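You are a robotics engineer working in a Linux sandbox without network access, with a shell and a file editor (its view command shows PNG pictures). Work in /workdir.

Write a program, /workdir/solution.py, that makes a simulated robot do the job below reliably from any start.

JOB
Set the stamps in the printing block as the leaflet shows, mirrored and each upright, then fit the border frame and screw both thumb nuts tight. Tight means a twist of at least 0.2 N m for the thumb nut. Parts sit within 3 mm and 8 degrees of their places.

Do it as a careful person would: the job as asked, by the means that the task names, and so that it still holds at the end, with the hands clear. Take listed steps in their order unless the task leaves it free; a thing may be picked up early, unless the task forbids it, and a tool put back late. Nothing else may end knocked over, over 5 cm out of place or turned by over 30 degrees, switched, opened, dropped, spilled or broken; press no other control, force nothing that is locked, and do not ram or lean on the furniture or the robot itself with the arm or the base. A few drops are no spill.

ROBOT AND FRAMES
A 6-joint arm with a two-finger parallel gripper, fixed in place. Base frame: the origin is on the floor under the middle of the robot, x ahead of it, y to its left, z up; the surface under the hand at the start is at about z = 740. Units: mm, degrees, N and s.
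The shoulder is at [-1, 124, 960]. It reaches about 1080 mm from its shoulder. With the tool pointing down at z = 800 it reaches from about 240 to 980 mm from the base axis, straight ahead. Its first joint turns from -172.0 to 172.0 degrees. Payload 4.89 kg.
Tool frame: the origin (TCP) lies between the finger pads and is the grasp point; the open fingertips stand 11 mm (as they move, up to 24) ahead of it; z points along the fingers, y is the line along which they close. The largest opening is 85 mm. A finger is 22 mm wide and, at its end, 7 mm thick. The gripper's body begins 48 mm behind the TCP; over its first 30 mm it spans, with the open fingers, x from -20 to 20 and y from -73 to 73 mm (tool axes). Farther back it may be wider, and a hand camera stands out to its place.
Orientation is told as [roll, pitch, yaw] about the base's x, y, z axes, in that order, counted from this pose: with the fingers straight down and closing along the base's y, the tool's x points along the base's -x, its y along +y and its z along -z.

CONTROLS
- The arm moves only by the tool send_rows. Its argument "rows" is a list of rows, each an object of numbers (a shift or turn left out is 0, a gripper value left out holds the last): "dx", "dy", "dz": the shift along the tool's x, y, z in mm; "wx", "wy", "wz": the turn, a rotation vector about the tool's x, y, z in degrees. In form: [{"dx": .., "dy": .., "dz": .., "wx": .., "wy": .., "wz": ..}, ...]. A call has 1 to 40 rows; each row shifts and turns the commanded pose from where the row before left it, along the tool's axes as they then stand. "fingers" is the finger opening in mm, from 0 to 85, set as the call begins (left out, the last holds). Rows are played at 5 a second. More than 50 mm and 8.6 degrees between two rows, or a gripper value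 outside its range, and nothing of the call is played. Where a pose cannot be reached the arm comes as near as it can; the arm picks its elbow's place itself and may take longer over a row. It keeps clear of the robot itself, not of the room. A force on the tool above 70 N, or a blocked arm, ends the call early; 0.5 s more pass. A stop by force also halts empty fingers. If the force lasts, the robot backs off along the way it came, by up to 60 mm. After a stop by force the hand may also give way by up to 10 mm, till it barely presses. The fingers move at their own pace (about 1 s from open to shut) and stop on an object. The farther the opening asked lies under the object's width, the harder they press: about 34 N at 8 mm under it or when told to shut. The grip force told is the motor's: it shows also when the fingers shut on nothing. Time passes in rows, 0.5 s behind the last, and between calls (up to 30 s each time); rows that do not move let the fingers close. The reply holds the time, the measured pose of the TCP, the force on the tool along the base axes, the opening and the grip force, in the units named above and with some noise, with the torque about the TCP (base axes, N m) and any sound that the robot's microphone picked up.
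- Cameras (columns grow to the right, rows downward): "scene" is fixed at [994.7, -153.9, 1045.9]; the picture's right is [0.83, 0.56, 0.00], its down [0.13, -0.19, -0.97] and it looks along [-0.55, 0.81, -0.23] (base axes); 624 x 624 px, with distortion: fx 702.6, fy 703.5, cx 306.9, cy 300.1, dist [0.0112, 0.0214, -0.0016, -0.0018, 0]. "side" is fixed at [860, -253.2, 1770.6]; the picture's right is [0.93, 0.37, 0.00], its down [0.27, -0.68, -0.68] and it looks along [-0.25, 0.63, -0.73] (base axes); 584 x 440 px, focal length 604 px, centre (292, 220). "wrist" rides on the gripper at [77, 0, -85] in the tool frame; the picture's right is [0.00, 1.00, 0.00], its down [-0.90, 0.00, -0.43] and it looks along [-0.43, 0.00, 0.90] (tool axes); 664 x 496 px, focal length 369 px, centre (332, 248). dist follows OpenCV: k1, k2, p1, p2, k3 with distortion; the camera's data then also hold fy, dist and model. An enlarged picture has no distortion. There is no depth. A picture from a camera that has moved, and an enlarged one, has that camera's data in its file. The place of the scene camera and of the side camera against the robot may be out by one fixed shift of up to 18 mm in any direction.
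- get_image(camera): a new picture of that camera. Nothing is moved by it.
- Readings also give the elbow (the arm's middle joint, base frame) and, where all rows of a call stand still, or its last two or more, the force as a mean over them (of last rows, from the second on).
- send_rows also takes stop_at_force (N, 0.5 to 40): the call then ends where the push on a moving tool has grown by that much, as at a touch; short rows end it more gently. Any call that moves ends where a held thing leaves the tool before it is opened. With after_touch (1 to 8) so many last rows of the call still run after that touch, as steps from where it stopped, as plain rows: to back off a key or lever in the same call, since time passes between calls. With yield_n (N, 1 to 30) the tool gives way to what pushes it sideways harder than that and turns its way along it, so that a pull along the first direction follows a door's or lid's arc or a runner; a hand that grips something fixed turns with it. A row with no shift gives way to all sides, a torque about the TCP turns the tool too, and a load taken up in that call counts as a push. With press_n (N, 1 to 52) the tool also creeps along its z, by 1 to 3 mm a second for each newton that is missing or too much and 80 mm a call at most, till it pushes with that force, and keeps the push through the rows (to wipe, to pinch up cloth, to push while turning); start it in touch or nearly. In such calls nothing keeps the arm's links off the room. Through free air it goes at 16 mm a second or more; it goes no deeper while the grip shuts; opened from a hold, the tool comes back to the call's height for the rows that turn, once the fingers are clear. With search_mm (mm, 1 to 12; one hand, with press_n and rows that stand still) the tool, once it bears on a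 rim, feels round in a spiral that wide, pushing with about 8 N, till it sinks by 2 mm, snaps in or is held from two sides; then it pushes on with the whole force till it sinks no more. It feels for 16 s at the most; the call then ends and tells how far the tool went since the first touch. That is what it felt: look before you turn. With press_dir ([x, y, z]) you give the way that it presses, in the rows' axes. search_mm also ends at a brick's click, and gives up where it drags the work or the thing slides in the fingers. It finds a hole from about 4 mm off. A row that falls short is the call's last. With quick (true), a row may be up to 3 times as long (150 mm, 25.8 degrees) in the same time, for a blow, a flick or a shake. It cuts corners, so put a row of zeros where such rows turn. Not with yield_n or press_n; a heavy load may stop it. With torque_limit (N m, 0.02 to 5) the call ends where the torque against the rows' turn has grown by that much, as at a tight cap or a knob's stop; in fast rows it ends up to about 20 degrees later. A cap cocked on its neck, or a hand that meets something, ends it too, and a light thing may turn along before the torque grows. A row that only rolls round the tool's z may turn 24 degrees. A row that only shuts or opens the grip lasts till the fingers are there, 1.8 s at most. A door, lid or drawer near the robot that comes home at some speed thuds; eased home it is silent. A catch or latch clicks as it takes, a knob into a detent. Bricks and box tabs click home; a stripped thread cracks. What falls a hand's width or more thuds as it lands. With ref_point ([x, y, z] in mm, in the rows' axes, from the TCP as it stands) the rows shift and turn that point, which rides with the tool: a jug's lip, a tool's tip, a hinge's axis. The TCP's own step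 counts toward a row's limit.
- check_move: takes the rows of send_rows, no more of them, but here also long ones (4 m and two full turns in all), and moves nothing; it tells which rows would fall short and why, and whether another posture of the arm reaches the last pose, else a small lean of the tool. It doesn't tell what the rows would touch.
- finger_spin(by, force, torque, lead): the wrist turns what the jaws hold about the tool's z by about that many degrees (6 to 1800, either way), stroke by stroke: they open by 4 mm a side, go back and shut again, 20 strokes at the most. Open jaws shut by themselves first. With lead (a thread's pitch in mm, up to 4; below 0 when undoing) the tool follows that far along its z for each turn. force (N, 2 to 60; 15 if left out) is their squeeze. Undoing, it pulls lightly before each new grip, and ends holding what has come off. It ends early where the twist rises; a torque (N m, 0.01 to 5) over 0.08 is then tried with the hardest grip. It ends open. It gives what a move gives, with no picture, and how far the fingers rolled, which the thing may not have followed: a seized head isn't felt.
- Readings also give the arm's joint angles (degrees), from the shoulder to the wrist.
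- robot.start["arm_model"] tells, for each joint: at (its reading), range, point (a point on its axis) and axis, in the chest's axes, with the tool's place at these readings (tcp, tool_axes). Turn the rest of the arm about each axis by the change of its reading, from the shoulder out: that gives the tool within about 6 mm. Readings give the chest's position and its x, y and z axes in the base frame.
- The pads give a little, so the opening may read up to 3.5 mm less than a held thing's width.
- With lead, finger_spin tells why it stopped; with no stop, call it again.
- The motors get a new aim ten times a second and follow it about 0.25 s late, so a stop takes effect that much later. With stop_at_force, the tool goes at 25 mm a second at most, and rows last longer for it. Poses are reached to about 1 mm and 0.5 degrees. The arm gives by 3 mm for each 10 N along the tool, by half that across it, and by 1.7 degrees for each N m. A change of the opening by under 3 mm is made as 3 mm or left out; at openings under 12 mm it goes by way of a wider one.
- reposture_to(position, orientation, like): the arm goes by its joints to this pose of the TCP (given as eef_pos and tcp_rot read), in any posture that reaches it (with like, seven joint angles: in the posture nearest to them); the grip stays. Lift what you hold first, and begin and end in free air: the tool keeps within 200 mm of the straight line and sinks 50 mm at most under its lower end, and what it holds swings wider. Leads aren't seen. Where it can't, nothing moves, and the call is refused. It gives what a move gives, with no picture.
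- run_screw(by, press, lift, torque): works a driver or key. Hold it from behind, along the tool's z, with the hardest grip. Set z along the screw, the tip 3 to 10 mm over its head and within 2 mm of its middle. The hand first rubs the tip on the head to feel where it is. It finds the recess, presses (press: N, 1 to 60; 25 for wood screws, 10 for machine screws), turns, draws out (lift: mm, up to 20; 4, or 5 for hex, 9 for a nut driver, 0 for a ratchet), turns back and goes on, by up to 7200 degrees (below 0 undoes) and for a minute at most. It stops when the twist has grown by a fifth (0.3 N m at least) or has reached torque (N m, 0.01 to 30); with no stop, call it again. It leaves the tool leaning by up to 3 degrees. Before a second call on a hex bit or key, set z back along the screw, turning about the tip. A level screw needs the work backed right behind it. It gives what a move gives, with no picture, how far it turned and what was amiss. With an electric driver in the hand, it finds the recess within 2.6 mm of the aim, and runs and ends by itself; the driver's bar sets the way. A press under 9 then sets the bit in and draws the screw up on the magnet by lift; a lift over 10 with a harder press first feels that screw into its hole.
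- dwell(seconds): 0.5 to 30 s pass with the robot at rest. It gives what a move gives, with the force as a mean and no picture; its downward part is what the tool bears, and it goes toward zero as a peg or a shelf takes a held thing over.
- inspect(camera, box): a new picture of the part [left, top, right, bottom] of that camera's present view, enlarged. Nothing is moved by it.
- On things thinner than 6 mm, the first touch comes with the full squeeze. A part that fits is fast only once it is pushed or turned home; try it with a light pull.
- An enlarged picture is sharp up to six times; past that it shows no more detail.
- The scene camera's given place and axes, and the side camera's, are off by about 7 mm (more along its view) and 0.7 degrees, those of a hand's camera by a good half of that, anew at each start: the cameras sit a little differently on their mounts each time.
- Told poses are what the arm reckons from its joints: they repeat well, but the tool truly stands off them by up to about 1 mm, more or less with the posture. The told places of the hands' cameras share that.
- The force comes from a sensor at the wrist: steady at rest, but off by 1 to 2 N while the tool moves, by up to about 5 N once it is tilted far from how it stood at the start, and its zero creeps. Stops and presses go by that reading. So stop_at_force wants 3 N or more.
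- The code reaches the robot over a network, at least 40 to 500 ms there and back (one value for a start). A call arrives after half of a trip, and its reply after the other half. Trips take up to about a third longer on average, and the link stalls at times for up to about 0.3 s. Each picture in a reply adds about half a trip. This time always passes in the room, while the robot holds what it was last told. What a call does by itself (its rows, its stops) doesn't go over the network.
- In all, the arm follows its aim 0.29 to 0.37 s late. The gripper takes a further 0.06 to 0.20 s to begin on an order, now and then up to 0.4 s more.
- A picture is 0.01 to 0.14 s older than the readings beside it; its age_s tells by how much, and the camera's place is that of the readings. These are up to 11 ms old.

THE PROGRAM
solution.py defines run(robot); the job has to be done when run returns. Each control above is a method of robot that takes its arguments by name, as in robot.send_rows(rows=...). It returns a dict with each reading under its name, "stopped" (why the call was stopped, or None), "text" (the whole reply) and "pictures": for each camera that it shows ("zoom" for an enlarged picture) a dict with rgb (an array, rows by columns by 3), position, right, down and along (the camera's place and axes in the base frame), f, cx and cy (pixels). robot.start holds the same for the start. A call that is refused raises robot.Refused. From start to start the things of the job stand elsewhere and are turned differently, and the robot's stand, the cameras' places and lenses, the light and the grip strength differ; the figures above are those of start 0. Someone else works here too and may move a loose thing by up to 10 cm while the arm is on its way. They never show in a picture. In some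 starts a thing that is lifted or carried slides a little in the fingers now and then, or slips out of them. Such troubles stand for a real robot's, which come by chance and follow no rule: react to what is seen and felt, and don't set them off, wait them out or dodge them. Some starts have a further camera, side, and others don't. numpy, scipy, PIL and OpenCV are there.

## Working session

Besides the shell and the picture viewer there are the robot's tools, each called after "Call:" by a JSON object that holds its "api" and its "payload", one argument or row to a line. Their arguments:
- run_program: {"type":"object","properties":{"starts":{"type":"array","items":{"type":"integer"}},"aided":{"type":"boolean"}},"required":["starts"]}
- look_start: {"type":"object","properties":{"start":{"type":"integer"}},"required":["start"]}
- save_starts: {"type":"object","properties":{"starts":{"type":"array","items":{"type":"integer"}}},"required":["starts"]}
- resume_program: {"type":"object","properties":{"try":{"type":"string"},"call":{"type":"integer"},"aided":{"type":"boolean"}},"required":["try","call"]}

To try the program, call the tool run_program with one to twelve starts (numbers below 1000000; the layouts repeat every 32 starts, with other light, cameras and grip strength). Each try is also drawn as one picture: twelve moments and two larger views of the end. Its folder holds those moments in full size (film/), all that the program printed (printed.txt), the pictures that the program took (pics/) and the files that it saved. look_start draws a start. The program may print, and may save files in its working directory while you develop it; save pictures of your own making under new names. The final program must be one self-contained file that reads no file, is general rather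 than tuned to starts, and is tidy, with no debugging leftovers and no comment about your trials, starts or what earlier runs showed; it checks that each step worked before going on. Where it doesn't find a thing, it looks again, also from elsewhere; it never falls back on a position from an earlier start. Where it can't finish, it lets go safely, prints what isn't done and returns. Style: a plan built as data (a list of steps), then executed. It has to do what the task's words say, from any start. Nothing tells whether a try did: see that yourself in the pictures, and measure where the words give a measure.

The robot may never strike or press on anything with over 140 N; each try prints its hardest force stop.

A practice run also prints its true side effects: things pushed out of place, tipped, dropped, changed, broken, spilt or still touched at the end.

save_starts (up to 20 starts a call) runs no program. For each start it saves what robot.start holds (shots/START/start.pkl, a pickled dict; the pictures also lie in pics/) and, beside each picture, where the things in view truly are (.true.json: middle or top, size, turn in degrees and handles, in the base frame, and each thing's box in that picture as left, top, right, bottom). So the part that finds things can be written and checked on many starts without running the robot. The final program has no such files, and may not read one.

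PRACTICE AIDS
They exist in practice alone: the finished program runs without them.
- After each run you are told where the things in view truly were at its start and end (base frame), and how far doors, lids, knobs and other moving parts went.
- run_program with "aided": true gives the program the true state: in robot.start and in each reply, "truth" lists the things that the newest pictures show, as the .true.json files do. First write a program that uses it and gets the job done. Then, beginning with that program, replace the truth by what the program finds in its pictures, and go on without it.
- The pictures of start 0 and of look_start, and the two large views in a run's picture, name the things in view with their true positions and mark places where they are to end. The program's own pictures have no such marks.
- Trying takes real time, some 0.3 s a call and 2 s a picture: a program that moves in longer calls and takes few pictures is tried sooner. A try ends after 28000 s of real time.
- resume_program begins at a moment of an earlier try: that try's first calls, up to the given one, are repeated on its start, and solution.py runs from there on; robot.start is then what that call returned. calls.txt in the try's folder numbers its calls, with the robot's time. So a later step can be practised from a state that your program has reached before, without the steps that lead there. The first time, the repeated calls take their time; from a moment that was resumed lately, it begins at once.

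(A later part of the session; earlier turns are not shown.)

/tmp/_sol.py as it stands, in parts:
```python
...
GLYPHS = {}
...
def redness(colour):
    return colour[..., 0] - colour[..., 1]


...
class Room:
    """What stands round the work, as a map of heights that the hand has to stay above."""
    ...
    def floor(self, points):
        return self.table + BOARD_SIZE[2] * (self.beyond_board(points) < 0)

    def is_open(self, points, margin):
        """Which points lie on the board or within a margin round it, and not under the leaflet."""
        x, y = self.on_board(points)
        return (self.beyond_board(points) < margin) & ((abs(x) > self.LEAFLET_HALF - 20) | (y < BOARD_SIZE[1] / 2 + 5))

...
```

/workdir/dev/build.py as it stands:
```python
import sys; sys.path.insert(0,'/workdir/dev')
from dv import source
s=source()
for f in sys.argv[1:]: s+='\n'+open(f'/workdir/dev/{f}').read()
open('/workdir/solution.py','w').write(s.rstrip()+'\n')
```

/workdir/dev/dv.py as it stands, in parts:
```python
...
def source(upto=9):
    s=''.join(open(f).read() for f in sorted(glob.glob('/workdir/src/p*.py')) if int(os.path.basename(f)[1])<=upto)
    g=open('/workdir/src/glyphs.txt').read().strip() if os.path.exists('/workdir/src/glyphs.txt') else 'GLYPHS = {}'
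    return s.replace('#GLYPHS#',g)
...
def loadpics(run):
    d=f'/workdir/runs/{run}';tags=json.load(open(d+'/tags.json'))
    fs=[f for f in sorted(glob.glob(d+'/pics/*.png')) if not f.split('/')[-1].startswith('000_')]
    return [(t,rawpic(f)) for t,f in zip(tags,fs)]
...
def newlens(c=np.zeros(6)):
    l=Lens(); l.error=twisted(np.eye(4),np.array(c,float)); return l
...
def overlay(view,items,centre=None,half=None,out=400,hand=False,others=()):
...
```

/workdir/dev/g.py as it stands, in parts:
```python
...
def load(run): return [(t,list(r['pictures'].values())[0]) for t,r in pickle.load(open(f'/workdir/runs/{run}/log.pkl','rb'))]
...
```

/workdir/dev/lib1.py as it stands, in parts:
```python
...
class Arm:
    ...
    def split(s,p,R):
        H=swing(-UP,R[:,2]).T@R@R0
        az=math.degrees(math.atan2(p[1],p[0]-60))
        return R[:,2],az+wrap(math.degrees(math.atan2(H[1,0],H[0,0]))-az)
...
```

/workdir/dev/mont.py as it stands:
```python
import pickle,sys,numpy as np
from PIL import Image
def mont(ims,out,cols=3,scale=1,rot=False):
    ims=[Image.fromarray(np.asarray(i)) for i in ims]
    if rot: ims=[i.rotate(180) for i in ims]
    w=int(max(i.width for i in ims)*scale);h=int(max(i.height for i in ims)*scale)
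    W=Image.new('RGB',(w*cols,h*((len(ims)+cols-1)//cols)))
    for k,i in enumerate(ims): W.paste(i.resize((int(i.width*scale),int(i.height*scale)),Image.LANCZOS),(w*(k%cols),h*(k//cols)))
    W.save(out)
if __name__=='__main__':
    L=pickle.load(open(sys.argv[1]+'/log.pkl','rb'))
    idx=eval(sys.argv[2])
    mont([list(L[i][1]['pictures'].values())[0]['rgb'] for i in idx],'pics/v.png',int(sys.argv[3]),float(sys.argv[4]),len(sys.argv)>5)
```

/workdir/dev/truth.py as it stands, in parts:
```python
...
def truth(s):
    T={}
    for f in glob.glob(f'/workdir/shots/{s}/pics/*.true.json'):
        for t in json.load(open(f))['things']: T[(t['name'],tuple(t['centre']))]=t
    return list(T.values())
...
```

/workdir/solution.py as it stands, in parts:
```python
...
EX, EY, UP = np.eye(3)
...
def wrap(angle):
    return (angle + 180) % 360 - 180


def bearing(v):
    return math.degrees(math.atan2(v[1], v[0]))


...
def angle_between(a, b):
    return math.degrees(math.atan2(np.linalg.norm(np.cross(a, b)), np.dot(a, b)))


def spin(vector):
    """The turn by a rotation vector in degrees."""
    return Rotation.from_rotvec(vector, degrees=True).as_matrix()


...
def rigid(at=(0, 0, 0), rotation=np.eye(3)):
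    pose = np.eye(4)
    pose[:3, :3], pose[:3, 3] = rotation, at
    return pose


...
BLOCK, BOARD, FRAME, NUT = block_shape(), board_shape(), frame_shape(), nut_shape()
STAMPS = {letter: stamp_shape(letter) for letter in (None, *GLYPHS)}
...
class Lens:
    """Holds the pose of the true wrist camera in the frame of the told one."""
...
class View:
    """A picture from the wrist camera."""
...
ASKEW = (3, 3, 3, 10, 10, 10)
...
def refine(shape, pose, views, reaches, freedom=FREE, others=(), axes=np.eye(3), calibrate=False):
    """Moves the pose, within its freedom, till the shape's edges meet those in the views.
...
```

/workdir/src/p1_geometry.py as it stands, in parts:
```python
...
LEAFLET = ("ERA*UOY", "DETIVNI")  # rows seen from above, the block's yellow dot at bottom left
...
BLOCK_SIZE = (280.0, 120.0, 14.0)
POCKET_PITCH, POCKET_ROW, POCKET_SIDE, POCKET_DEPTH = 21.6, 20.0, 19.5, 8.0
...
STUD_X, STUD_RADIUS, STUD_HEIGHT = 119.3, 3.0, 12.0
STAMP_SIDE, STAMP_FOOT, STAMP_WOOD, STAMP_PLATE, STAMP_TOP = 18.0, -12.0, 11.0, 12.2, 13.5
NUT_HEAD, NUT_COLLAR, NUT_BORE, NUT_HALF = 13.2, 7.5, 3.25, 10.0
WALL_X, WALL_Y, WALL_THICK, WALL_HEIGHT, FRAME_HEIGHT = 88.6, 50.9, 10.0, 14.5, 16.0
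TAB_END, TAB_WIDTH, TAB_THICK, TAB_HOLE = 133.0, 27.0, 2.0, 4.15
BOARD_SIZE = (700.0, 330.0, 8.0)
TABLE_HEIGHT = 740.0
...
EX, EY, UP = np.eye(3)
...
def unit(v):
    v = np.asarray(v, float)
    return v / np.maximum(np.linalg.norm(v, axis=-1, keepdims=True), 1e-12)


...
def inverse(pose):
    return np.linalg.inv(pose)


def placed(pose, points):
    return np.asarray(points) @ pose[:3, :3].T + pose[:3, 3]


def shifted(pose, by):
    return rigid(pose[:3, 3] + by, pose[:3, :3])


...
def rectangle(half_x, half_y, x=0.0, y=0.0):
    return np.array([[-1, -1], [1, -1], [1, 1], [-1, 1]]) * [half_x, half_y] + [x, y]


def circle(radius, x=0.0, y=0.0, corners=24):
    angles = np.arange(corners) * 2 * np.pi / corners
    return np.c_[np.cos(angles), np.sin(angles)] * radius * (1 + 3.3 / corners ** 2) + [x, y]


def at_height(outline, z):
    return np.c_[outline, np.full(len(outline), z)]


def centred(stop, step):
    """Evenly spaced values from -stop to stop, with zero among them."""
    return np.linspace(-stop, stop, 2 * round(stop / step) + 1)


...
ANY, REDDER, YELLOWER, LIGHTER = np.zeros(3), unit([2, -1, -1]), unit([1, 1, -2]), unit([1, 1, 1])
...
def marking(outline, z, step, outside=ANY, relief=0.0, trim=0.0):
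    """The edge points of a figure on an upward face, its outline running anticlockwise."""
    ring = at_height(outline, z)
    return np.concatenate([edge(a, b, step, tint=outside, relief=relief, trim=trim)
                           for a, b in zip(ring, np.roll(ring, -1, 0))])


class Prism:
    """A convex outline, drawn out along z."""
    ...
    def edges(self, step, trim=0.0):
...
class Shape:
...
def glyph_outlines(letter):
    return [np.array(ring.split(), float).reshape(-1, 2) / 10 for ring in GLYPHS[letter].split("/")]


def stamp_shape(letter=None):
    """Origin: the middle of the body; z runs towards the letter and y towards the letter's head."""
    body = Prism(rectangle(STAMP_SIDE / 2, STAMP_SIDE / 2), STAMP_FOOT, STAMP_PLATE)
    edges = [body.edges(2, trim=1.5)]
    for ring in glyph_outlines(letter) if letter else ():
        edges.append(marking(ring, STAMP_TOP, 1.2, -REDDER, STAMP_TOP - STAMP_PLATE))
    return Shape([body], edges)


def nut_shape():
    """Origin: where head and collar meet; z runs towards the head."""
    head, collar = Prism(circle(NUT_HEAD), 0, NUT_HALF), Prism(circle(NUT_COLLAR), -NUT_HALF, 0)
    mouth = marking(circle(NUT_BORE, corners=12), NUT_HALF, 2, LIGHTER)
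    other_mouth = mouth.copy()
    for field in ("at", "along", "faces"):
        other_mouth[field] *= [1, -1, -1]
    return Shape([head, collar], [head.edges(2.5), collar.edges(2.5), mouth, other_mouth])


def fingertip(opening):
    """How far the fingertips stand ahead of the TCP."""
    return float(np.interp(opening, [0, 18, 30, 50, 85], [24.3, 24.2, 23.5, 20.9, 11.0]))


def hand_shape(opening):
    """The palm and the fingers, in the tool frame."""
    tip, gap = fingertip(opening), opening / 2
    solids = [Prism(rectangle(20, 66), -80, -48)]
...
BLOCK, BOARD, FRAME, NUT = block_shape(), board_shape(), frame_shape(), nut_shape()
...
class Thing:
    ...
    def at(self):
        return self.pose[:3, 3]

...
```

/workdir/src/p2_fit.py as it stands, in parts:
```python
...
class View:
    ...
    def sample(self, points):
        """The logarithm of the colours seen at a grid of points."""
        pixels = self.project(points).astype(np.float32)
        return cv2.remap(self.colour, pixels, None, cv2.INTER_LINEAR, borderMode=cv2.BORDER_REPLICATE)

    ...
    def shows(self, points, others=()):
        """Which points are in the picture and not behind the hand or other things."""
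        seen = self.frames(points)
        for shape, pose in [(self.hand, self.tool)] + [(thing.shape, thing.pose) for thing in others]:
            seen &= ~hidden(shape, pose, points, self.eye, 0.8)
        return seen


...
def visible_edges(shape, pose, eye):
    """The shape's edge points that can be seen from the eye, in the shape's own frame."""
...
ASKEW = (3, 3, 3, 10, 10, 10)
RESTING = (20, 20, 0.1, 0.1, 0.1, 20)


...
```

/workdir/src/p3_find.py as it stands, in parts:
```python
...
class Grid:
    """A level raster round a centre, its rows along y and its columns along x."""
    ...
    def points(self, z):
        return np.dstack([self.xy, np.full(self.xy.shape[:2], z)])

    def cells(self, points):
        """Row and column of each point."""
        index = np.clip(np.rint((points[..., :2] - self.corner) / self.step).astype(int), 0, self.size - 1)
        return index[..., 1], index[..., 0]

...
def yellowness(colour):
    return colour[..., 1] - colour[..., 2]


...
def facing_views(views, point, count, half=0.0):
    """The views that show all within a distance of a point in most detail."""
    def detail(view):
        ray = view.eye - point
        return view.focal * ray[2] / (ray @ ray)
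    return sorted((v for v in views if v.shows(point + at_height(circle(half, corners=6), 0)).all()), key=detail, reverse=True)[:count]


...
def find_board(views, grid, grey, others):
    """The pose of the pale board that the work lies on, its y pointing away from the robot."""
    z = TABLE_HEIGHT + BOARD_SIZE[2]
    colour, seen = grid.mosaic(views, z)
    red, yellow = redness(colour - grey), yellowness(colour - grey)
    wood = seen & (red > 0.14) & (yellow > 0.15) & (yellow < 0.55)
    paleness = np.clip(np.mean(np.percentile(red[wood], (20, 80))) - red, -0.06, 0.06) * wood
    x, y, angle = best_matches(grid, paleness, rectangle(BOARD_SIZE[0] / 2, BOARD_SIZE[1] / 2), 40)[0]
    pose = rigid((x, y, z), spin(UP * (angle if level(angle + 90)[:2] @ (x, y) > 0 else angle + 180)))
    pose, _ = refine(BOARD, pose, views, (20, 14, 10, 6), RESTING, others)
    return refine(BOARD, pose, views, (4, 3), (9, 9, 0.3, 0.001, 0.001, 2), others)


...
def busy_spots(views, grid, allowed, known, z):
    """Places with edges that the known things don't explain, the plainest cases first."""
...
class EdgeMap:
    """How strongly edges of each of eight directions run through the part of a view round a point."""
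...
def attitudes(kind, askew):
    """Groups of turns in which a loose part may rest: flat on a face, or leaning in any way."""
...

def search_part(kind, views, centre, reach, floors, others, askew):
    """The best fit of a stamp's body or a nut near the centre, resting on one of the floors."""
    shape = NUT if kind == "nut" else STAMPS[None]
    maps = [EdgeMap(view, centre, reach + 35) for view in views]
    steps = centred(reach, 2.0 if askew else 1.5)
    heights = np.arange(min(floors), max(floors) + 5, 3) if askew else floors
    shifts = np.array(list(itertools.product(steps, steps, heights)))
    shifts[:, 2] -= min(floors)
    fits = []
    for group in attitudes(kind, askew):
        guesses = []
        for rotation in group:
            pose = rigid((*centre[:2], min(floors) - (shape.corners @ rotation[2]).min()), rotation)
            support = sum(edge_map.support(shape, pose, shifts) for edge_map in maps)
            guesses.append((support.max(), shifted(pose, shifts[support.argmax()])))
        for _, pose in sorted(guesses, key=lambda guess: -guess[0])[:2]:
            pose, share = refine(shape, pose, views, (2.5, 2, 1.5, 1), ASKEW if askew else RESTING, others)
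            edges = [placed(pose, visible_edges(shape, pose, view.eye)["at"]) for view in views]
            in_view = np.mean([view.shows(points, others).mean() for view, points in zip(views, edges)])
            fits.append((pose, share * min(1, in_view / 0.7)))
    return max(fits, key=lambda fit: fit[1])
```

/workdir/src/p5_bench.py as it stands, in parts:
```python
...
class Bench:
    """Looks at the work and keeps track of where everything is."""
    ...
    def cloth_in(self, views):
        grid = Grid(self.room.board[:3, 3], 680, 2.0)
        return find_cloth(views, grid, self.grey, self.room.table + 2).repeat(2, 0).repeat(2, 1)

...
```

```bash
cd /workdir
cd dev; cat > d13.py <<'E'
from dv import *
def load13(s):
    k=pickle.load(open(f'/workdir/runs/013_start{s}/state.pkl','rb')); lens=Lens(); lens.error=k['lens']; P=loadpics(f'013_start{s}')
    k['W']=lambda g:[View(p,lens,85) for t,p in P if t==g]
    return k
E
cat > t8.py <<'E'
from d13 import *
ims=[];acc={}
for s in (4,9,15,24):
    k=load13(s); T=[t for t in truth(s) if 'stamp' in t['name']]; C=np.array([t['centre'] for t in T]); E=[]
    for i,(kind,pose) in enumerate(k['parts']):
        V=k['W'](f'part{i}'); sh=NUT if kind=='nut' else STAMPS[None]
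        if len(V)<2: continue
        p,q=refine(sh,pose,V,(3,2,1.5,1,.7),ASKEW)
        if kind=='nut':
            ims+=[overlay(v,[(sh,p)],p[:3,3],19,380) for v in V[:2]]; continue
        j=np.linalg.norm(C-p[:3,3],axis=1).argmin(); t=T[j]
        if t['tilt']==0 and q>.5:
            E.append(np.r_[(p[:3,3]-C[j])[:2],p[2,3]-12-t['foot_top_z'][0],angle_between(p[:3,2],UP),q])
            n=round(wrap(t['yaw']-bearing(p[:,0]))/90); p=p@rigid(rotation=spin(UP*90*n)); L='*' if 'flower' in t['name'] else t['name'][7].upper()
            acc.setdefault(L,[]).append((s,i,p))
        elif t['tilt']: print('  tilted',t['name'],t['tilt'],t['centre'],p[:3,3],angle_between(p[:3,2],UP).__round__(1),round(q,2))
    E=np.array(E); print(s,len(E),E.mean(0),E.std(0),'block z',k['block'][2,3].round(1),'frame',refine(FRAME,k['frame'],k['W']('frame'),(3,2,1,.7))[0][:3,3])
pickle.dump(acc,open('acc.pkl','wb')); mont(ims[:15],'../pics/v.png',5,1)
E
python3 t8.py
```

```text
4 14 [0.05 0.24 1.31 1.28 0.81] [0.3  0.37 0.47 1.12 0.06] block z 762.4 frame [602.26 560.38 750.73]
  tilted letter t stamp 90 [371.0, 860.0, 749.0] [371.61 859.19 749.01] 88.5 0.88
9 12 [0.48 0.22 0.95 0.52 0.78] [0.33 0.39 0.4  0.3  0.04] block z 763.2 frame [673.35 630.86 749.66]
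15 14 [ 0.11 -0.68  0.02  1.86  0.82] [0.31 0.41 0.68 1.24 0.07] block z 760.5 frame [496.41 665.45 749.33]
  tilted letter d stamp 90 [646.0, 281.0, 749.0] [645.59 281.13 748.42] 91.9 0.88
24 11 [ 0.24 -0.69  0.23  0.97  0.79] [0.44 0.34 0.59 0.79 0.04] block z 761.5 frame [496.26 665.17 748.93]
```

View /workdir/pics/v.png

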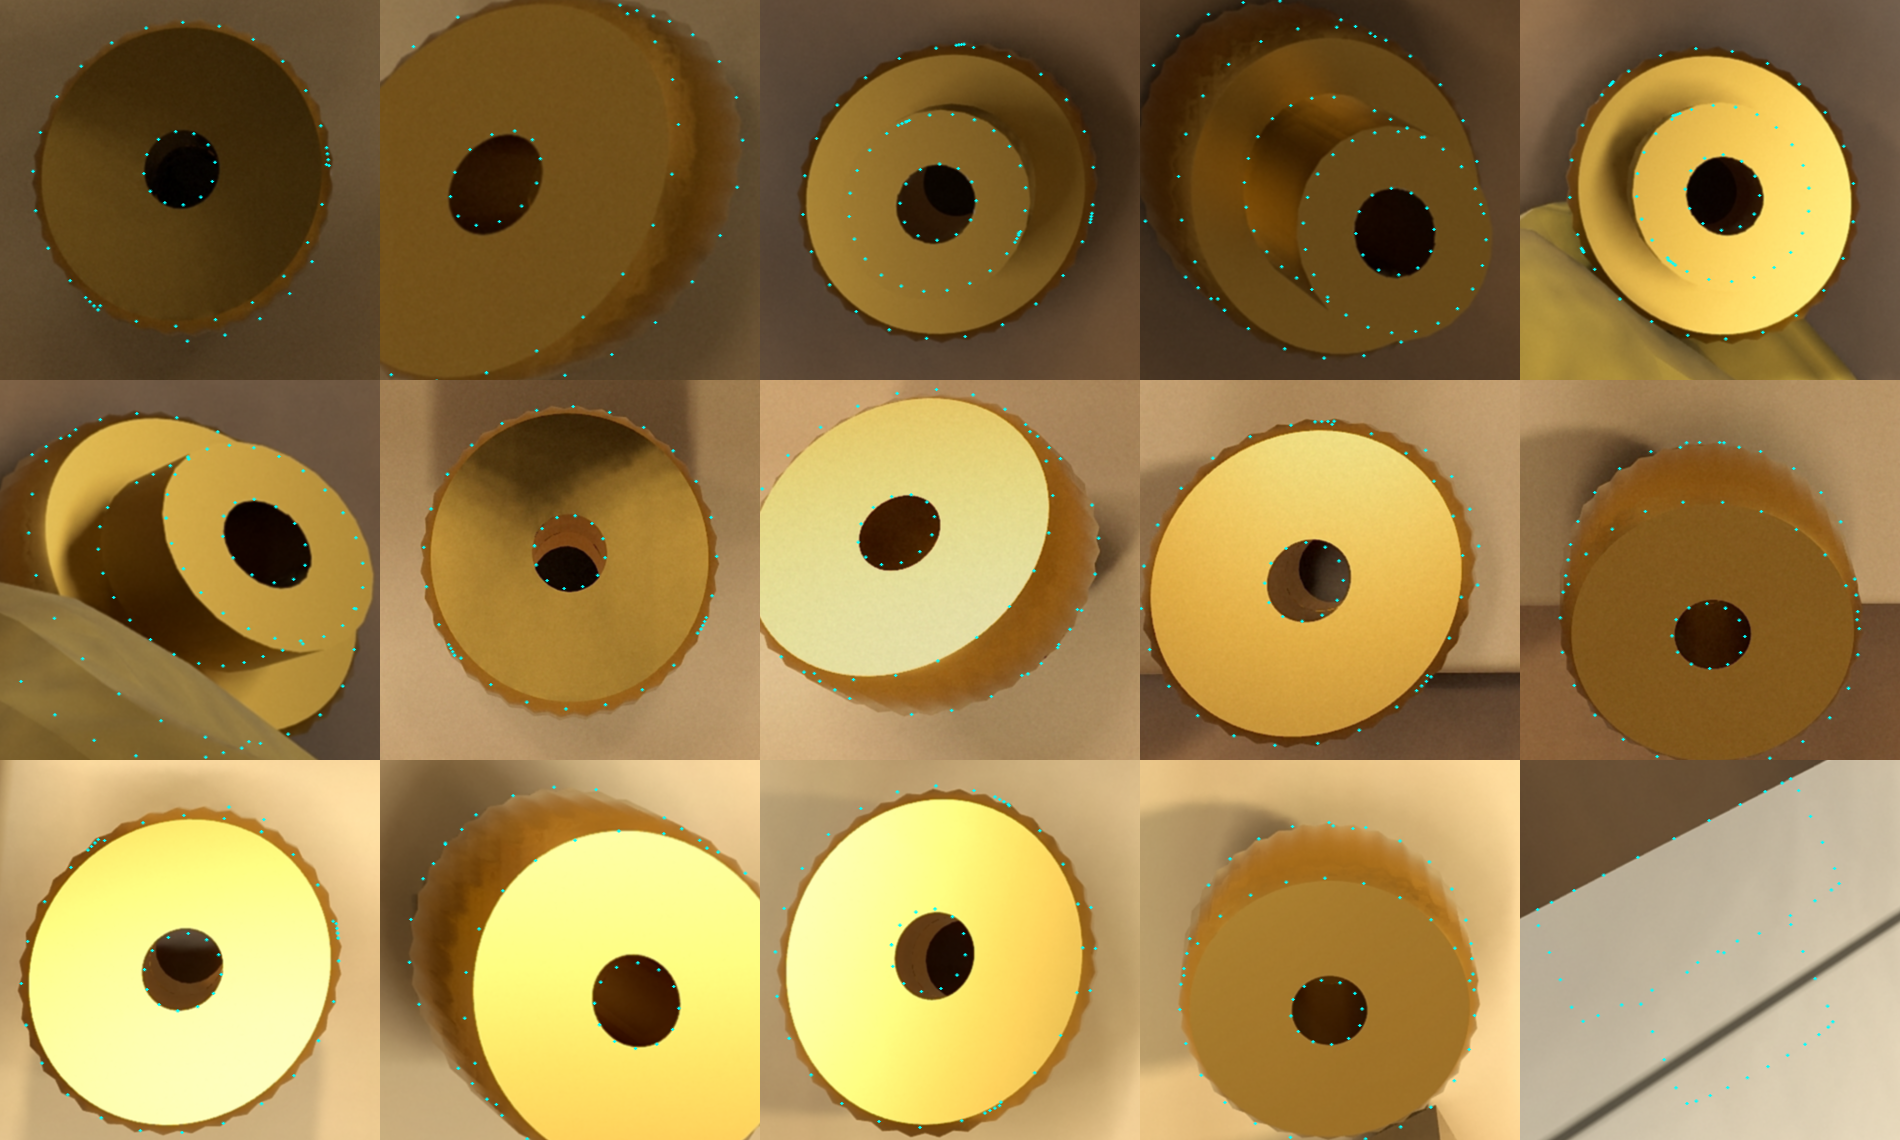

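```bash
cd /workdir/dev; cat > t9.py <<'E'
from d13 import *
K={s:load13(s) for s in (4,9,15,24)}
def flipm(e):
    e=e.copy()
    for f in ("at","along","faces"): e[f]*=[1,-1,-1]
    return e
def nut(rf,rk,c,zu,rc,zb,rb):
    k=Prism(circle(rk),zu+c,10-c); ke=k.edges(2.5); ke['round']=True
    col=Prism(circle(rc),zb,zu)
    return Shape([k,Prism(circle(rf),zu,10),col],[ke,col.edges(2.5),marking(circle(rf),10,2.5),flipm(marking(circle(rf),-zu,2.5)),marking(circle(rb,corners=12),10,2,LIGHTER),flipm(marking(circle(rb,corners=12),-zb,2,LIGHTER))])
def frame(x,y,w,h,rel,tz,te,tw_,hx):
    solids=FRAME.solids; edges=[]
    for sign in (-1,1):
        tab = rectangle((te - WALL_X) / 2, tw_ / 2, sign * (te + WALL_X) / 2)
        edges += [marking(tab, tz, 4, trim=3),marking(circle(TAB_HOLE, sign * hx, corners=12), tz, 3)]
        edges.append(marking(rectangle(x + sign * w, y + sign * w)[::sign], h, 4, -REDDER, rel, trim=3))
    return Shape(solids,edges)
def stamp(hw,hp,zp,zw,zf):
    b=Prism(rectangle(hw,hw),zf,zw); e=b.edges(2,1.5); e['round']=e['at'][:,2]==zw
    return Shape([b],[e[~e['round']],marking(rectangle(hp,hp),zp,2,trim=1.5)])
def opt(make,x,data,names,steps=(.4,.2,.1),fr=ASKEW):
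    x=np.array(x,float)
    def score(x):
        sh=make(*x); return np.mean([refine(sh,p,V,(1.2,.8,.6),fr)[1] for p,V in data])
    best=score(x); print('start',round(best,3))
    for st in steps:
      for rep in range(2):
        for i in range(len(x)):
            for sg in (1,-1):
                while True:
                    y=x.copy(); y[i]+=sg*st; q=score(y)
                    if q>best+.001: x,best=y,q
                    else: break
    print(dict(zip(names.split(),x.round(2).tolist())),round(best,3),flush=True); sh=make(*x)
    print(np.array([np.r_[(r:=refine(sh,p,V,(1.2,.8,.6),fr))[0][2,3],angle_between(r[0][:3,2],UP),r[1]] for p,V in data]).T)
if sys.argv[1]=='nut':
    D=[(p,k['W'](f'part{i}')) for s,k in K.items() for i,(kind,p) in enumerate(k['parts']) if kind=='nut' and abs(p[2,2])>.9]
    opt(nut,[12.35,13.1,.9,1,7.6,-10,3.3],D,'rf rk c zu rc zb rb',fr=(3,3,3,.3,.3,.3))
    D=[(k['frame'],k['W']('frame')) for k in K.values()]
    opt(frame,[88.6,50.9,2.5,16,1.5,2,133,27,119.3],D,'x y w h rel tz te tw hx',fr=(3,3,3,.3,.3,3))
else:
    acc=pickle.load(open('acc.pkl','rb')); D=[(p,K[s]['W'](f'part{i}')) for L in acc for s,i,p in acc[L]][::4]
    opt(stamp,[9,8.7,12.2,11,-11.5],D,'hw hp zp zw zf',fr=(3,3,3,.3,.3,3))
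E
export OMP_NUM_THREADS=1 OPENBLAS_NUM_THREADS=1; python3 t9.py nut > /tmp/a.txt & python3 t9.py st > /tmp/b.txt; wait; cat /tmp/a.txt /tmp/b.txt
```

```text
start 0.806
{'rf': 12.55, 'rk': 13.3, 'c': 1.1, 'zu': -0.2, 'rc': 8.0, 'zb': -9.2, 'rb': 3.3} 0.914
[[758.63 750.79 751.75 757.15 757.25 757.29 757.36]
 [  0.06 179.94 179.8    0.05   0.04   0.01   0.07]
 [  0.96   0.91   0.7    0.96   0.96   0.96   0.95]]
start 0.875
{'x': 89.0, 'y': 50.9, 'w': 2.5, 'h': 15.2, 'rel': 1.1, 'tz': 1.6, 'te': 132.2, 'tw': 27.6, 'hx': 119.3} 0.983
[[750.6  749.84 749.74 749.52]
 [  0.04   0.07   0.18   0.05]
 [  0.98   0.99   0.98   0.98]]
start 0.93
{'hw': 9.0, 'hp': 8.7, 'zp': 12.0, 'zw': 10.6, 'zf': -11.1} 0.945
[[753.37 760.6  760.74 760.14 760.4  759.73 761.43 759.73 761.06 760.89 760.91 761.08 760.92]
 [  3.08   0.28   0.15   0.34   0.35   0.5    1.16   3.09   0.09   0.09   2.94   0.43   0.13]
 [  0.91   0.99   0.95   0.98   0.92   0.98   0.97   0.84   0.98   0.96   0.89   0.95   0.96]]
```

```bash
cd /workdir/src; python3 - <<'E'
s=open('p1_geometry.py').read()
i=s.index("STAMP_SIDE, STAMP_FOOT"); j=s.index("BOARD_SIZE =")
s=s[:i]+'''STAMP_SIDE, STAMP_FOOT, STAMP_WOOD, STAMP_PLATE, STAMP_TOP = 18.0, -12.0, 10.9, 12.3, 13.5
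NUT_KNURL, NUT_FACE, NUT_COLLAR, NUT_BORE, NUT_FOOT, NUT_TOP = 13.2, 12.5, 8.0, 3.3, -9.2, 10.0
WALL_X, WALL_Y, WALL_THICK, WALL_HEIGHT, FRAME_HEIGHT = 89.0, 50.9, 10.0, 15.3, 16.4
TAB_END, TAB_WIDTH, TAB_THICK, TAB_HOLE = 132.2, 27.6, 3.0, 4.15
'''+s[j:]
i=s.index("def stamp_shape"); j=s.index("def fingertip")
s=s[:i]+'''def stamp_shape(letter=None):
    """Origin: the middle of the body; z runs towards the letter and y towards the letter's head.

    Without a letter it is a plain box whose ends are alike.
    """
    outline = rectangle(STAMP_SIDE / 2, STAMP_SIDE / 2)
    body = Prism(outline, STAMP_FOOT, -STAMP_FOOT)
    if letter is None:
        return Shape([body], [Prism(outline, STAMP_FOOT + 0.3, -STAMP_FOOT - 0.3).edges(2, trim=1.5)])
    wood = Prism(outline, STAMP_FOOT + 1.2, STAMP_WOOD).edges(2, trim=1.5)
    return Shape([body], [wood[wood["at"][:, 2] < STAMP_WOOD - 0.01], marking(0.967 * outline, STAMP_PLATE, 2, trim=1.5),
                          *[marking(ring, STAMP_TOP, 1.2, -REDDER, STAMP_TOP - STAMP_PLATE) for ring in glyph_outlines(letter)]])


def nut_shape():
    """Origin: where head and collar meet; z runs towards the head."""
    knurl, collar = Prism(circle(NUT_KNURL), 1, NUT_TOP - 1), Prism(circle(NUT_COLLAR), NUT_FOOT, 0)
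    outline = knurl.edges(2.5)
    outline["round"] = True
    upper, lower = [np.concatenate([marking(circle(NUT_FACE), face, 2.5), marking(circle(NUT_BORE, corners=12), mouth, 2, LIGHTER)])
                    for face, mouth in ((NUT_TOP, NUT_TOP), (0, -NUT_FOOT))]
    for field in ("at", "along", "faces"):
        lower[field] *= [1, -1, -1]
    return Shape([knurl, Prism(circle(NUT_FACE), 0, NUT_TOP), collar], [outline, collar.edges(2.5), upper, lower])


'''+s[j:]
open('p1_geometry.py','w').write(s)
E
cd ../dev; cat > t10.py <<'E'
from d13 import *
import textwrap
K={s:load13(s) for s in (4,9,15,24)}; acc=pickle.load(open('acc.pkl','rb'))
b=Prism(rectangle(9,9),-10.8,10.9); e=b.edges(2,1.5); base=[e[e['at'][:,2]<10.8],marking(rectangle(8.7,8.7),12.3,2,trim=1.5)]
xs=np.arange(-180,181)*.05; grid=np.stack(np.meshgrid(xs,xs),-1); ims=[]; out={}
for L in sorted(acc):
    items=[[p,K[s]['W'](f'part{i}')] for s,i,p in acc[L]]; sh=Shape([b],base)
    for it in range(3):
        maps=[]
        for item in items:
            item[0],q=refine(sh,item[0],item[1],(1.5,1,.7),(3,3,3,1,1,3))
            v=item[1][0]; p,_=refine(sh,item[0],[v],(1,.7,.5),(3,3,.01,.01,.01,.01))
            if q<.6: continue
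            r=redness(v.sample(placed(p,np.dstack([grid,np.full(grid.shape[:2],13.2)])))); lo,hi=np.percentile(r[20:-20,20:-20],(20,92)); maps.append(np.clip((r-lo)/(hi-lo),0,1))
        m=np.mean(maps,0)
        if L in 'OI*': m=(m+m[::-1,::-1])/2
        if L=='*': m=(m+np.rot90(m))/2
        m[:10]=m[-10:]=m[:,:10]=m[:,-10:]=0
        cs,h=cv2.findContours((cv2.GaussianBlur(m,(0,0),1.5)>.5).astype(np.uint8),cv2.RETR_CCOMP,cv2.CHAIN_APPROX_NONE); rings=[]
        for c,hh in zip(cs,h[0]):
            if cv2.contourArea(c)<150: continue
            a=(cv2.approxPolyDP(c,3.2,True)[:,0]-180)*.05
            ccw=cv2.contourArea(a.astype(np.float32),True)>0
            rings.append(a if ccw==(hh[3]<0) else a[::-1])
        sh=Shape([b],base+[marking(r,13.5,1.2,-REDDER,1.2) for r in rings])
    out[L]=' / '.join(' '.join(str(int(round(x*10))) for x in r.ravel()) for r in rings)
    I=cv2.cvtColor((m*200).astype(np.uint8),cv2.COLOR_GRAY2RGB); cv2.polylines(I,[np.rint(r/.05+180).astype(np.int32) for r in rings],True,(255,0,0),1); ims.append(I[::-1]); print(L,len(maps),[len(r) for r in rings],end=' ')
t='# Outlines of the mirrored letters: x y pairs in tenths of a millimetre, a slash between rings.\nGLYPHS = {\n'
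for L,g in out.items():
    w=textwrap.wrap(g,106); t+=f'    "{L}": '+'\n         '.join(f'"{x}{" " if k<len(w)-1 else ""}"' for k,x in enumerate(w))+',\n'
open('/workdir/src/glyphs.txt','w').write(t+'}\n'); mont(ims,'../pics/v.png',6,.7)
E
python3 t10.py; wc ../src/glyphs.txt
```

```text
* 4 [10, 10, 10, 10, 10, 12, 10, 10, 10] A 3 [18, 5] D 3 [18, 12] E 7 [35] I 8 [18] N 4 [27] O 4 [19, 16] R 3 [25, 10] T 3 [23] U 4 [30] V 4 [19] Y 4 [26]   34  851 3177 ../src/glyphs.txt
```

View /workdir/pics/v.png

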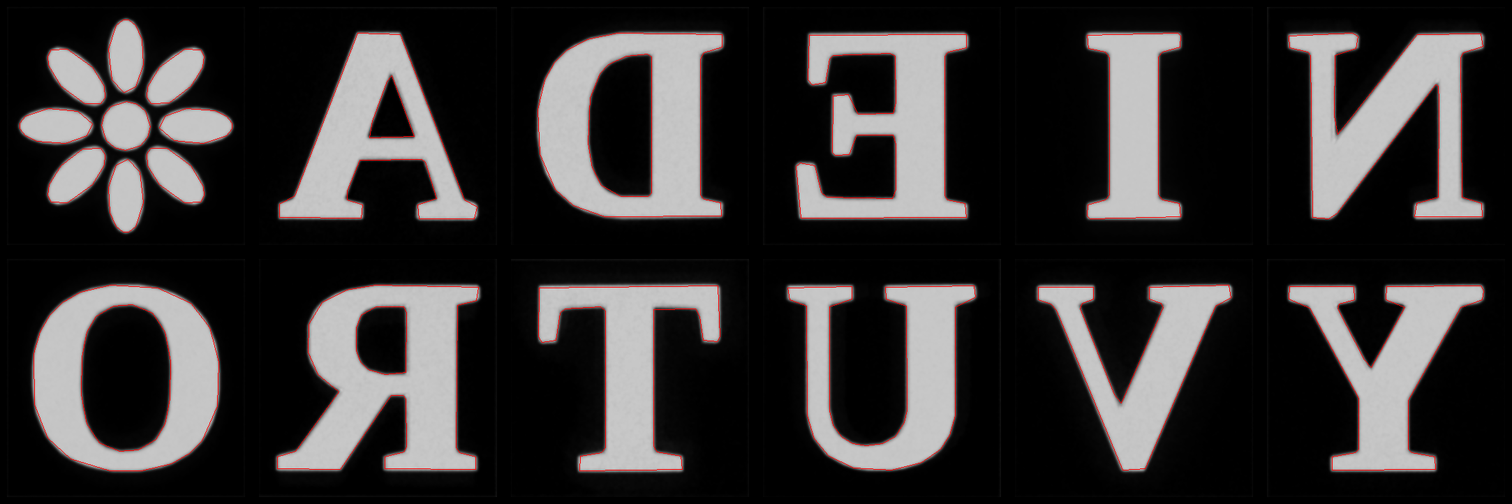

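```bash
cd /workdir/src
python3 - <<'E'
s=open('p3_find.py').read()
i=s.index("def search_part")
s=s[:i]+'''def search_part(kind, views, centre, reach, floors, others, askew):
    """The best fit of a stamp's body or a nut near the centre, resting on one of the floors."""
    shape = NUT if kind == "nut" else STAMPS[None]
    maps = [EdgeMap(view, centre, reach + 35) for view in views]
    steps = centred(reach, 2.0 if askew else 1.5)
    heights = np.arange(min(floors), max(floors) + 5, 3) if askew else np.array(floors)
    shifts = np.array(list(itertools.product(steps, steps, heights - min(floors))))
    fits = []
    for group in attitudes(kind, askew):
        guesses = []
        for rotation in group:
            pose = rigid((*centre[:2], min(floors) - (shape.corners @ rotation[2]).min()), rotation)
            support = sum(edge_map.support(shape, pose, shifts) for edge_map in maps)
            guesses.append((support.max(), shifted(pose, shifts[support.argmax()])))
        for _, pose in sorted(guesses, key=lambda guess: -guess[0])[:2]:
            fits.append(refine(shape, pose, views, (2.5, 2, 1.5, 1), ASKEW if askew else RESTING, others))
    pose, share = max(fits, key=lambda fit: fit[1] * share_in_view(shape, fit[0], views, others))
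    leaning, leaning_share = refine(shape, pose, views, (3, 2.5, 2, 1.5, 1, 1), ASKEW, others)
    if leaning_share > share + 0.07:
        pose, share = leaning, leaning_share
    return Thing(kind, shape, pose), share * share_in_view(shape, pose, views, others)


def share_in_view(shape, pose, views, others):
    """1 where most of a shape shows in the views, and less where it doesn't."""
    shown = [view.shows(placed(pose, visible_edges(shape, pose, view.eye)["at"]), others).mean() for view in views]
    return min(1.0, np.mean(shown) / 0.6)


def has_its_colour(part, views, grey):
    """Whether a nut looks like brass, or a stamp like wood."""
    inside = placed(part.pose, [0.6 * part.shape.corners])
    colour = np.concatenate([view.sample(inside)[0] for view in views]) - grey
    if part.kind == "nut":
        return np.median(yellowness(colour)) > 0.45
    return np.median(yellowness(colour)) < 0.6 and np.median(redness(colour) + yellowness(colour)) > 0.3


FACE = Grid((0, 0), 10.0, 0.25)


@functools.cache
def glyph_picture(letter, quarters):
    """A letter turned by so many quarter turns, as it shows on the raster FACE."""
    rings = [np.rint((ring @ spin(UP * 90 * quarters)[:2, :2].T - FACE.corner) / FACE.step * 16).astype(np.int32)
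             for ring in glyph_outlines(letter)]
    picture = cv2.fillPoly(np.zeros((FACE.size,) * 2, np.float32), rings, 1.0, shift=4)
    return cv2.GaussianBlur(picture, (0, 0), 1.2)[7:-6, 7:-6]


def read_stamp(stamp, views, others):
    """Finds the stamp's letter and turns its frame to match. A blank end tells where the letter isn't."""
    readings = []
    for end in (stamp.pose, stamp.pose @ rigid(rotation=spin(EX * 180))):
        face, scores, weights = placed(end, FACE.points(STAMP_TOP - 0.6)), [], []
        for view in views:
            facing = unit(view.eye - face[40, 40]) @ end[:3, 2]
            if facing > 0.3 and view.shows(face[20:61:20, 20:61:20].reshape(-1, 3), others).all():
                red = redness(view.sample(face))
                inked = np.clip((np.percentile(red[12:-12, 12:-12], 90) - np.percentile(red, 15)) / 0.15 - 1, 0, 1)
                scores.append([[inked * cv2.matchTemplate(red, glyph_picture(letter, quarters), cv2.TM_CCOEFF_NORMED).max()
                                for quarters in range(4)] for letter in GLYPHS])
                weights.append(facing ** 2)
        readings.append((end, np.average(scores, 0, weights) if scores else np.full((1, 1), 0.35)))
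    end, scores = max(readings, key=lambda reading: reading[1].max())
    index, quarters = np.unravel_index(scores.argmax(), scores.shape)
    stamp.letter = list(GLYPHS)[index] if scores.max() > 0.7 else None
    stamp.shape, stamp.pose = STAMPS[stamp.letter], end @ rigid(rotation=spin(UP * 90 * quarters))


'''
s=s.replace('''    return refine(BOARD, pose, views, (4, 3), (9, 9, 0.3, 0.001, 0.001, 2), others)''','''    return refine(BOARD, pose, views, (4, 3), LEVEL, others)''').replace("(20, 14, 10, 6), RESTING, others)","(20, 14, 10, 6), LEVEL, others)")
open('p3_find.py','w').write(s)
s=open('p2_fit.py').read()
s=s.replace("RESTING = (20, 20, 0.1, 0.1, 0.1, 20)","RESTING = (20, 20, 0.1, 0.1, 0.1, 20)\nLEVEL = (20, 20, 1e-3, 1e-4, 1e-4, 20)")
open('p2_fit.py','w').write(s)
E
cat >> p5_bench.py <<'E'
    def loose(self, kind):
        return [part for part in self.parts if part.kind == kind and not part.fitted]

    def missing(self):
        """The kinds of parts of which some aren't accounted for."""
        counts = {"stamp": len("".join(LEAFLET)), "nut": 2}
        return [kind for kind in counts if sum(part.kind == kind for part in self.parts) < counts[kind]]

    def floors(self, point):
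        """The heights that a part near this point may rest at."""
        around = point + at_height(circle(20, corners=8), 0)
        heights = set(self.room.floor(around).round(1))
        local = placed(inverse(self.block.pose), around)
        on_block = (abs(local[:, :2]) < np.array(BLOCK_SIZE[:2]) / 2).all(1)
        if on_block.any():
            top = placed(self.block.pose, local.mean(0) * [1, 1, 0])[2]
            heights = {top, top - POCKET_DEPTH} if on_block.all() else heights | {top}
        return sorted(heights)

    def identify(self, kinds, views, point, reach, askew, others):
        """The stamp or nut that lies near the point, if there is one."""
        part, share = max((search_part(kind, views, point, reach, self.floors(point), others, askew) for kind in kinds),
                          key=lambda fit: fit[1] * has_its_colour(fit[0], views, self.grey))
        if part.kind == "stamp" and share > 0.4:
            read_stamp(part, views, others)
            if part.letter:
                part.pose, share = refine(part.shape, part.pose, views, (1.5, 1, 0.8), (3, 3, 1, 1, 1, 3), others)
        clear = all(np.linalg.norm(part.at - other.at) > 16 for other in others if other.kind in ("stamp", "nut"))
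        print("   id", part.kind, part.letter, round(share, 2), part.at.round(1), round(angle_between(part.axis, UP)), askew)  #DEV
        return part if share > 0.56 and clear and has_its_colour(part, views, self.grey) else None

    def pick_out_parts(self, views):
        """Goes through the places that look busy, ever more thoroughly, till all parts are found."""
        board = Thing("board", BOARD, self.room.board)
        grid = Grid(board.at, 540, 1.0)
        within = self.room.is_open(grid.points(0), 170)
        cloth = self.room.cloth[self.room.grid.cells(grid.points(0))]
        bare = within & ~ndimage.binary_dilation(cloth, iterations=4)
        rim = within & ~ndimage.binary_erosion(cloth, iterations=25)
        for allowed, whole, count, askew in ((bare, True, 26, False), (bare, True, 12, False), (bare, True, 4, True),
                                             (rim, False, 50, False), (rim, True, 8, True)):
            known = self.things + [board] if whole else self.parts + [board]
            for spot in busy_spots(views, grid, allowed, known, self.room.table + 17)[:count] if self.missing() else ():
                near = facing_views(views, spot, 5, 16)
                if self.missing() and len(near) > 1 and all(np.linalg.norm((part.at - spot)[:2]) > 17 for part in self.parts):
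                    part = self.identify(self.missing(), near, spot, 18, askew, self.things)
                    self.parts += [part] if part else []


E
cd ../dev; cat > t11.py <<'E'
from d13 import *
import io,contextlib
R=pickle.load(open('room.pkl','rb'))
for a in sys.argv[1:]:
    s=int(a.strip('n')); b=Bench(None); t0=time.time()
    if a[-1]=='n': k=load13(s); F=k['W']('fine'); C=k['W']('coarse'); block=k['block']
    else:
        k=R[s]; lens=newlens(k['lens']); P=loadpics(f'011_start{s}'); F=[View(p,lens,85) for t,p in P if t=='fine']; C=[View(p,lens,85) for t,p in P if t=='coarse']
    bd=k['board'].copy(); bd[2,3]=748; b.room=Room(bd); b.grey=k['grey']; b.block=Thing('block',BLOCK,k['block']); b.frame=Thing('frame',FRAME,refine(FRAME,k['frame'],F,(2,1))[0]); b.room.cloth=b.cloth_in(C+F)
    o=io.StringIO()
    with contextlib.redirect_stdout(o): b.pick_out_parts(F)
    open(f'/tmp/id{a}.txt','w').write(o.getvalue())
    T=[t for t in truth(s) if 'stamp' in t['name']]; Cn=np.array([t['centre'] for t in T]); bad=[]
    for p in b.loose('stamp'):
        d=np.linalg.norm(Cn-p.at,axis=1); t=T[d.argmin()]; L='*' if 'flower' in t['name'] else t['name'][7].upper(); m={'*':90,'O':180,'I':180}.get(L,360)
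        e=(bearing(p.pose[:,0])-t['yaw']+m/2)%m-m/2
        if d.min()>3 or L!=p.letter or (t['tilt']==0 and abs(e)>4) or abs(angle_between(p.axis,UP)-t['tilt'])>5: bad.append((L,p.letter,round(d.min(),1).item(),t['tilt'],round(angle_between(p.axis,UP)),round(e)))
    sh=[float(l.split()[3]) for l in o.getvalue().splitlines()]; sh=np.sort(sh)[::-1]; n=len(b.parts)
    print(a,len(b.loose('stamp')),[round(angle_between(p.axis,UP)) for p in b.loose('nut')],sh[n-3:n],sh[n:n+2],len(sh),round(time.time()-t0),bad,flush=True)
E
export OMP_NUM_THREADS=1 OPENBLAS_NUM_THREADS=1; python3 t11.py 4n 9n 1 3 4 7 9 10 > /tmp/a.txt & python3 t11.py 15n 24n 13 19 24 29 31 > /tmp/b.txt; wait; cat /tmp/a.txt /tmp/b.txt
```

```text
Still running in the background as job /tmp/bash_jobs.1000/c669bdadbf06 (pid 3750).
```

```bash
cat /tmp/a.txt /tmp/b.txt; ps aux | grep t11 | head -5; free -m; cat /tmp/bash_jobs.1000/c669bdadbf06/stderr | tail
```

```text
4n 13 [60] [0.64 0.64 0.62] [0.59 0.56] 90 153 []
9n 10 [180, 176] [0.77 0.77 0.77] [0.77 0.77] 88 110 [('T', None, 0.8, 90, 90, 75)]
1 12 [0, 0] [0.81 0.81 0.81] [0.81 0.81] 99 119 [('N', None, 1.1, 90, 90, 23), ('Y', None, 1.7, 90, 90, -140), ('U', 'U', 4.1, 0, 17, 0), ('V', None, 0.7, 0, 73, -161)]
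3 14 [0, 0] [0.63 0.6  0.59] [] 16 24 [('*', None, 0.4, 90, 90, -25)]
4 14 [0] [0.69 0.69 0.62] [0.6 0.6] 98 118 [('U', 'U', 3.2, 0, 16, -1)]
7 13 [0, 0] [0.76 0.76 0.74] [0.66 0.65] 96 110 [('Y', None, 0.6, 90, 90, -127)]
9 13 [174, 180] [0.67 0.64 0.62] [0.61 0.55] 97 92 [('T', None, 0.8, 90, 90, 134)]
10 13 [180, 0] [0.81 0.8  0.8 ] [0.79 0.77] 100 102 []
15n 12 [0, 0] [0.85 0.85 0.83] [0.82 0.82] 92 115 []
24n 13 [0, 0] [0.81 0.81 0.8 ] [0.8 0.8] 90 110 [('D', None, 0.5, 90, 90, -164)]
13 14 [180, 4] [0.63 0.58 0.56] [0.54 0.54] 35 45 []
19 13 [0, 0] [0.62 0.61 0.6 ] [0.6 0.6] 90 112 [('Y', None, 1.6, 90, 90, 176)]
24 14 [0, 0] [0.73 0.69 0.67] [0.67 0.57] 40 50 [('V', None, 3.1, 0, 91, -96)]
29 14 [90, 0] [0.67 0.66 0.64] [0.57 0.53] 28 33 [('U', None, 0.9, 90, 90, 154), ('E', None, 1.9, 0, 0, -90)]
31 14 [0, 0] [0.65 0.63 0.62] [0.46 0.36] 24 35 [('U', None, 1.4, 90, 85, 104)]
agent     3891  0.0  0.0   4320  2608 ?        S    21:26   0:00 grep t11
               total        used        free      shared  buff/cache   available
Mem:            3984         283        3796          13          58        3701
Swap:              0           0           0
```

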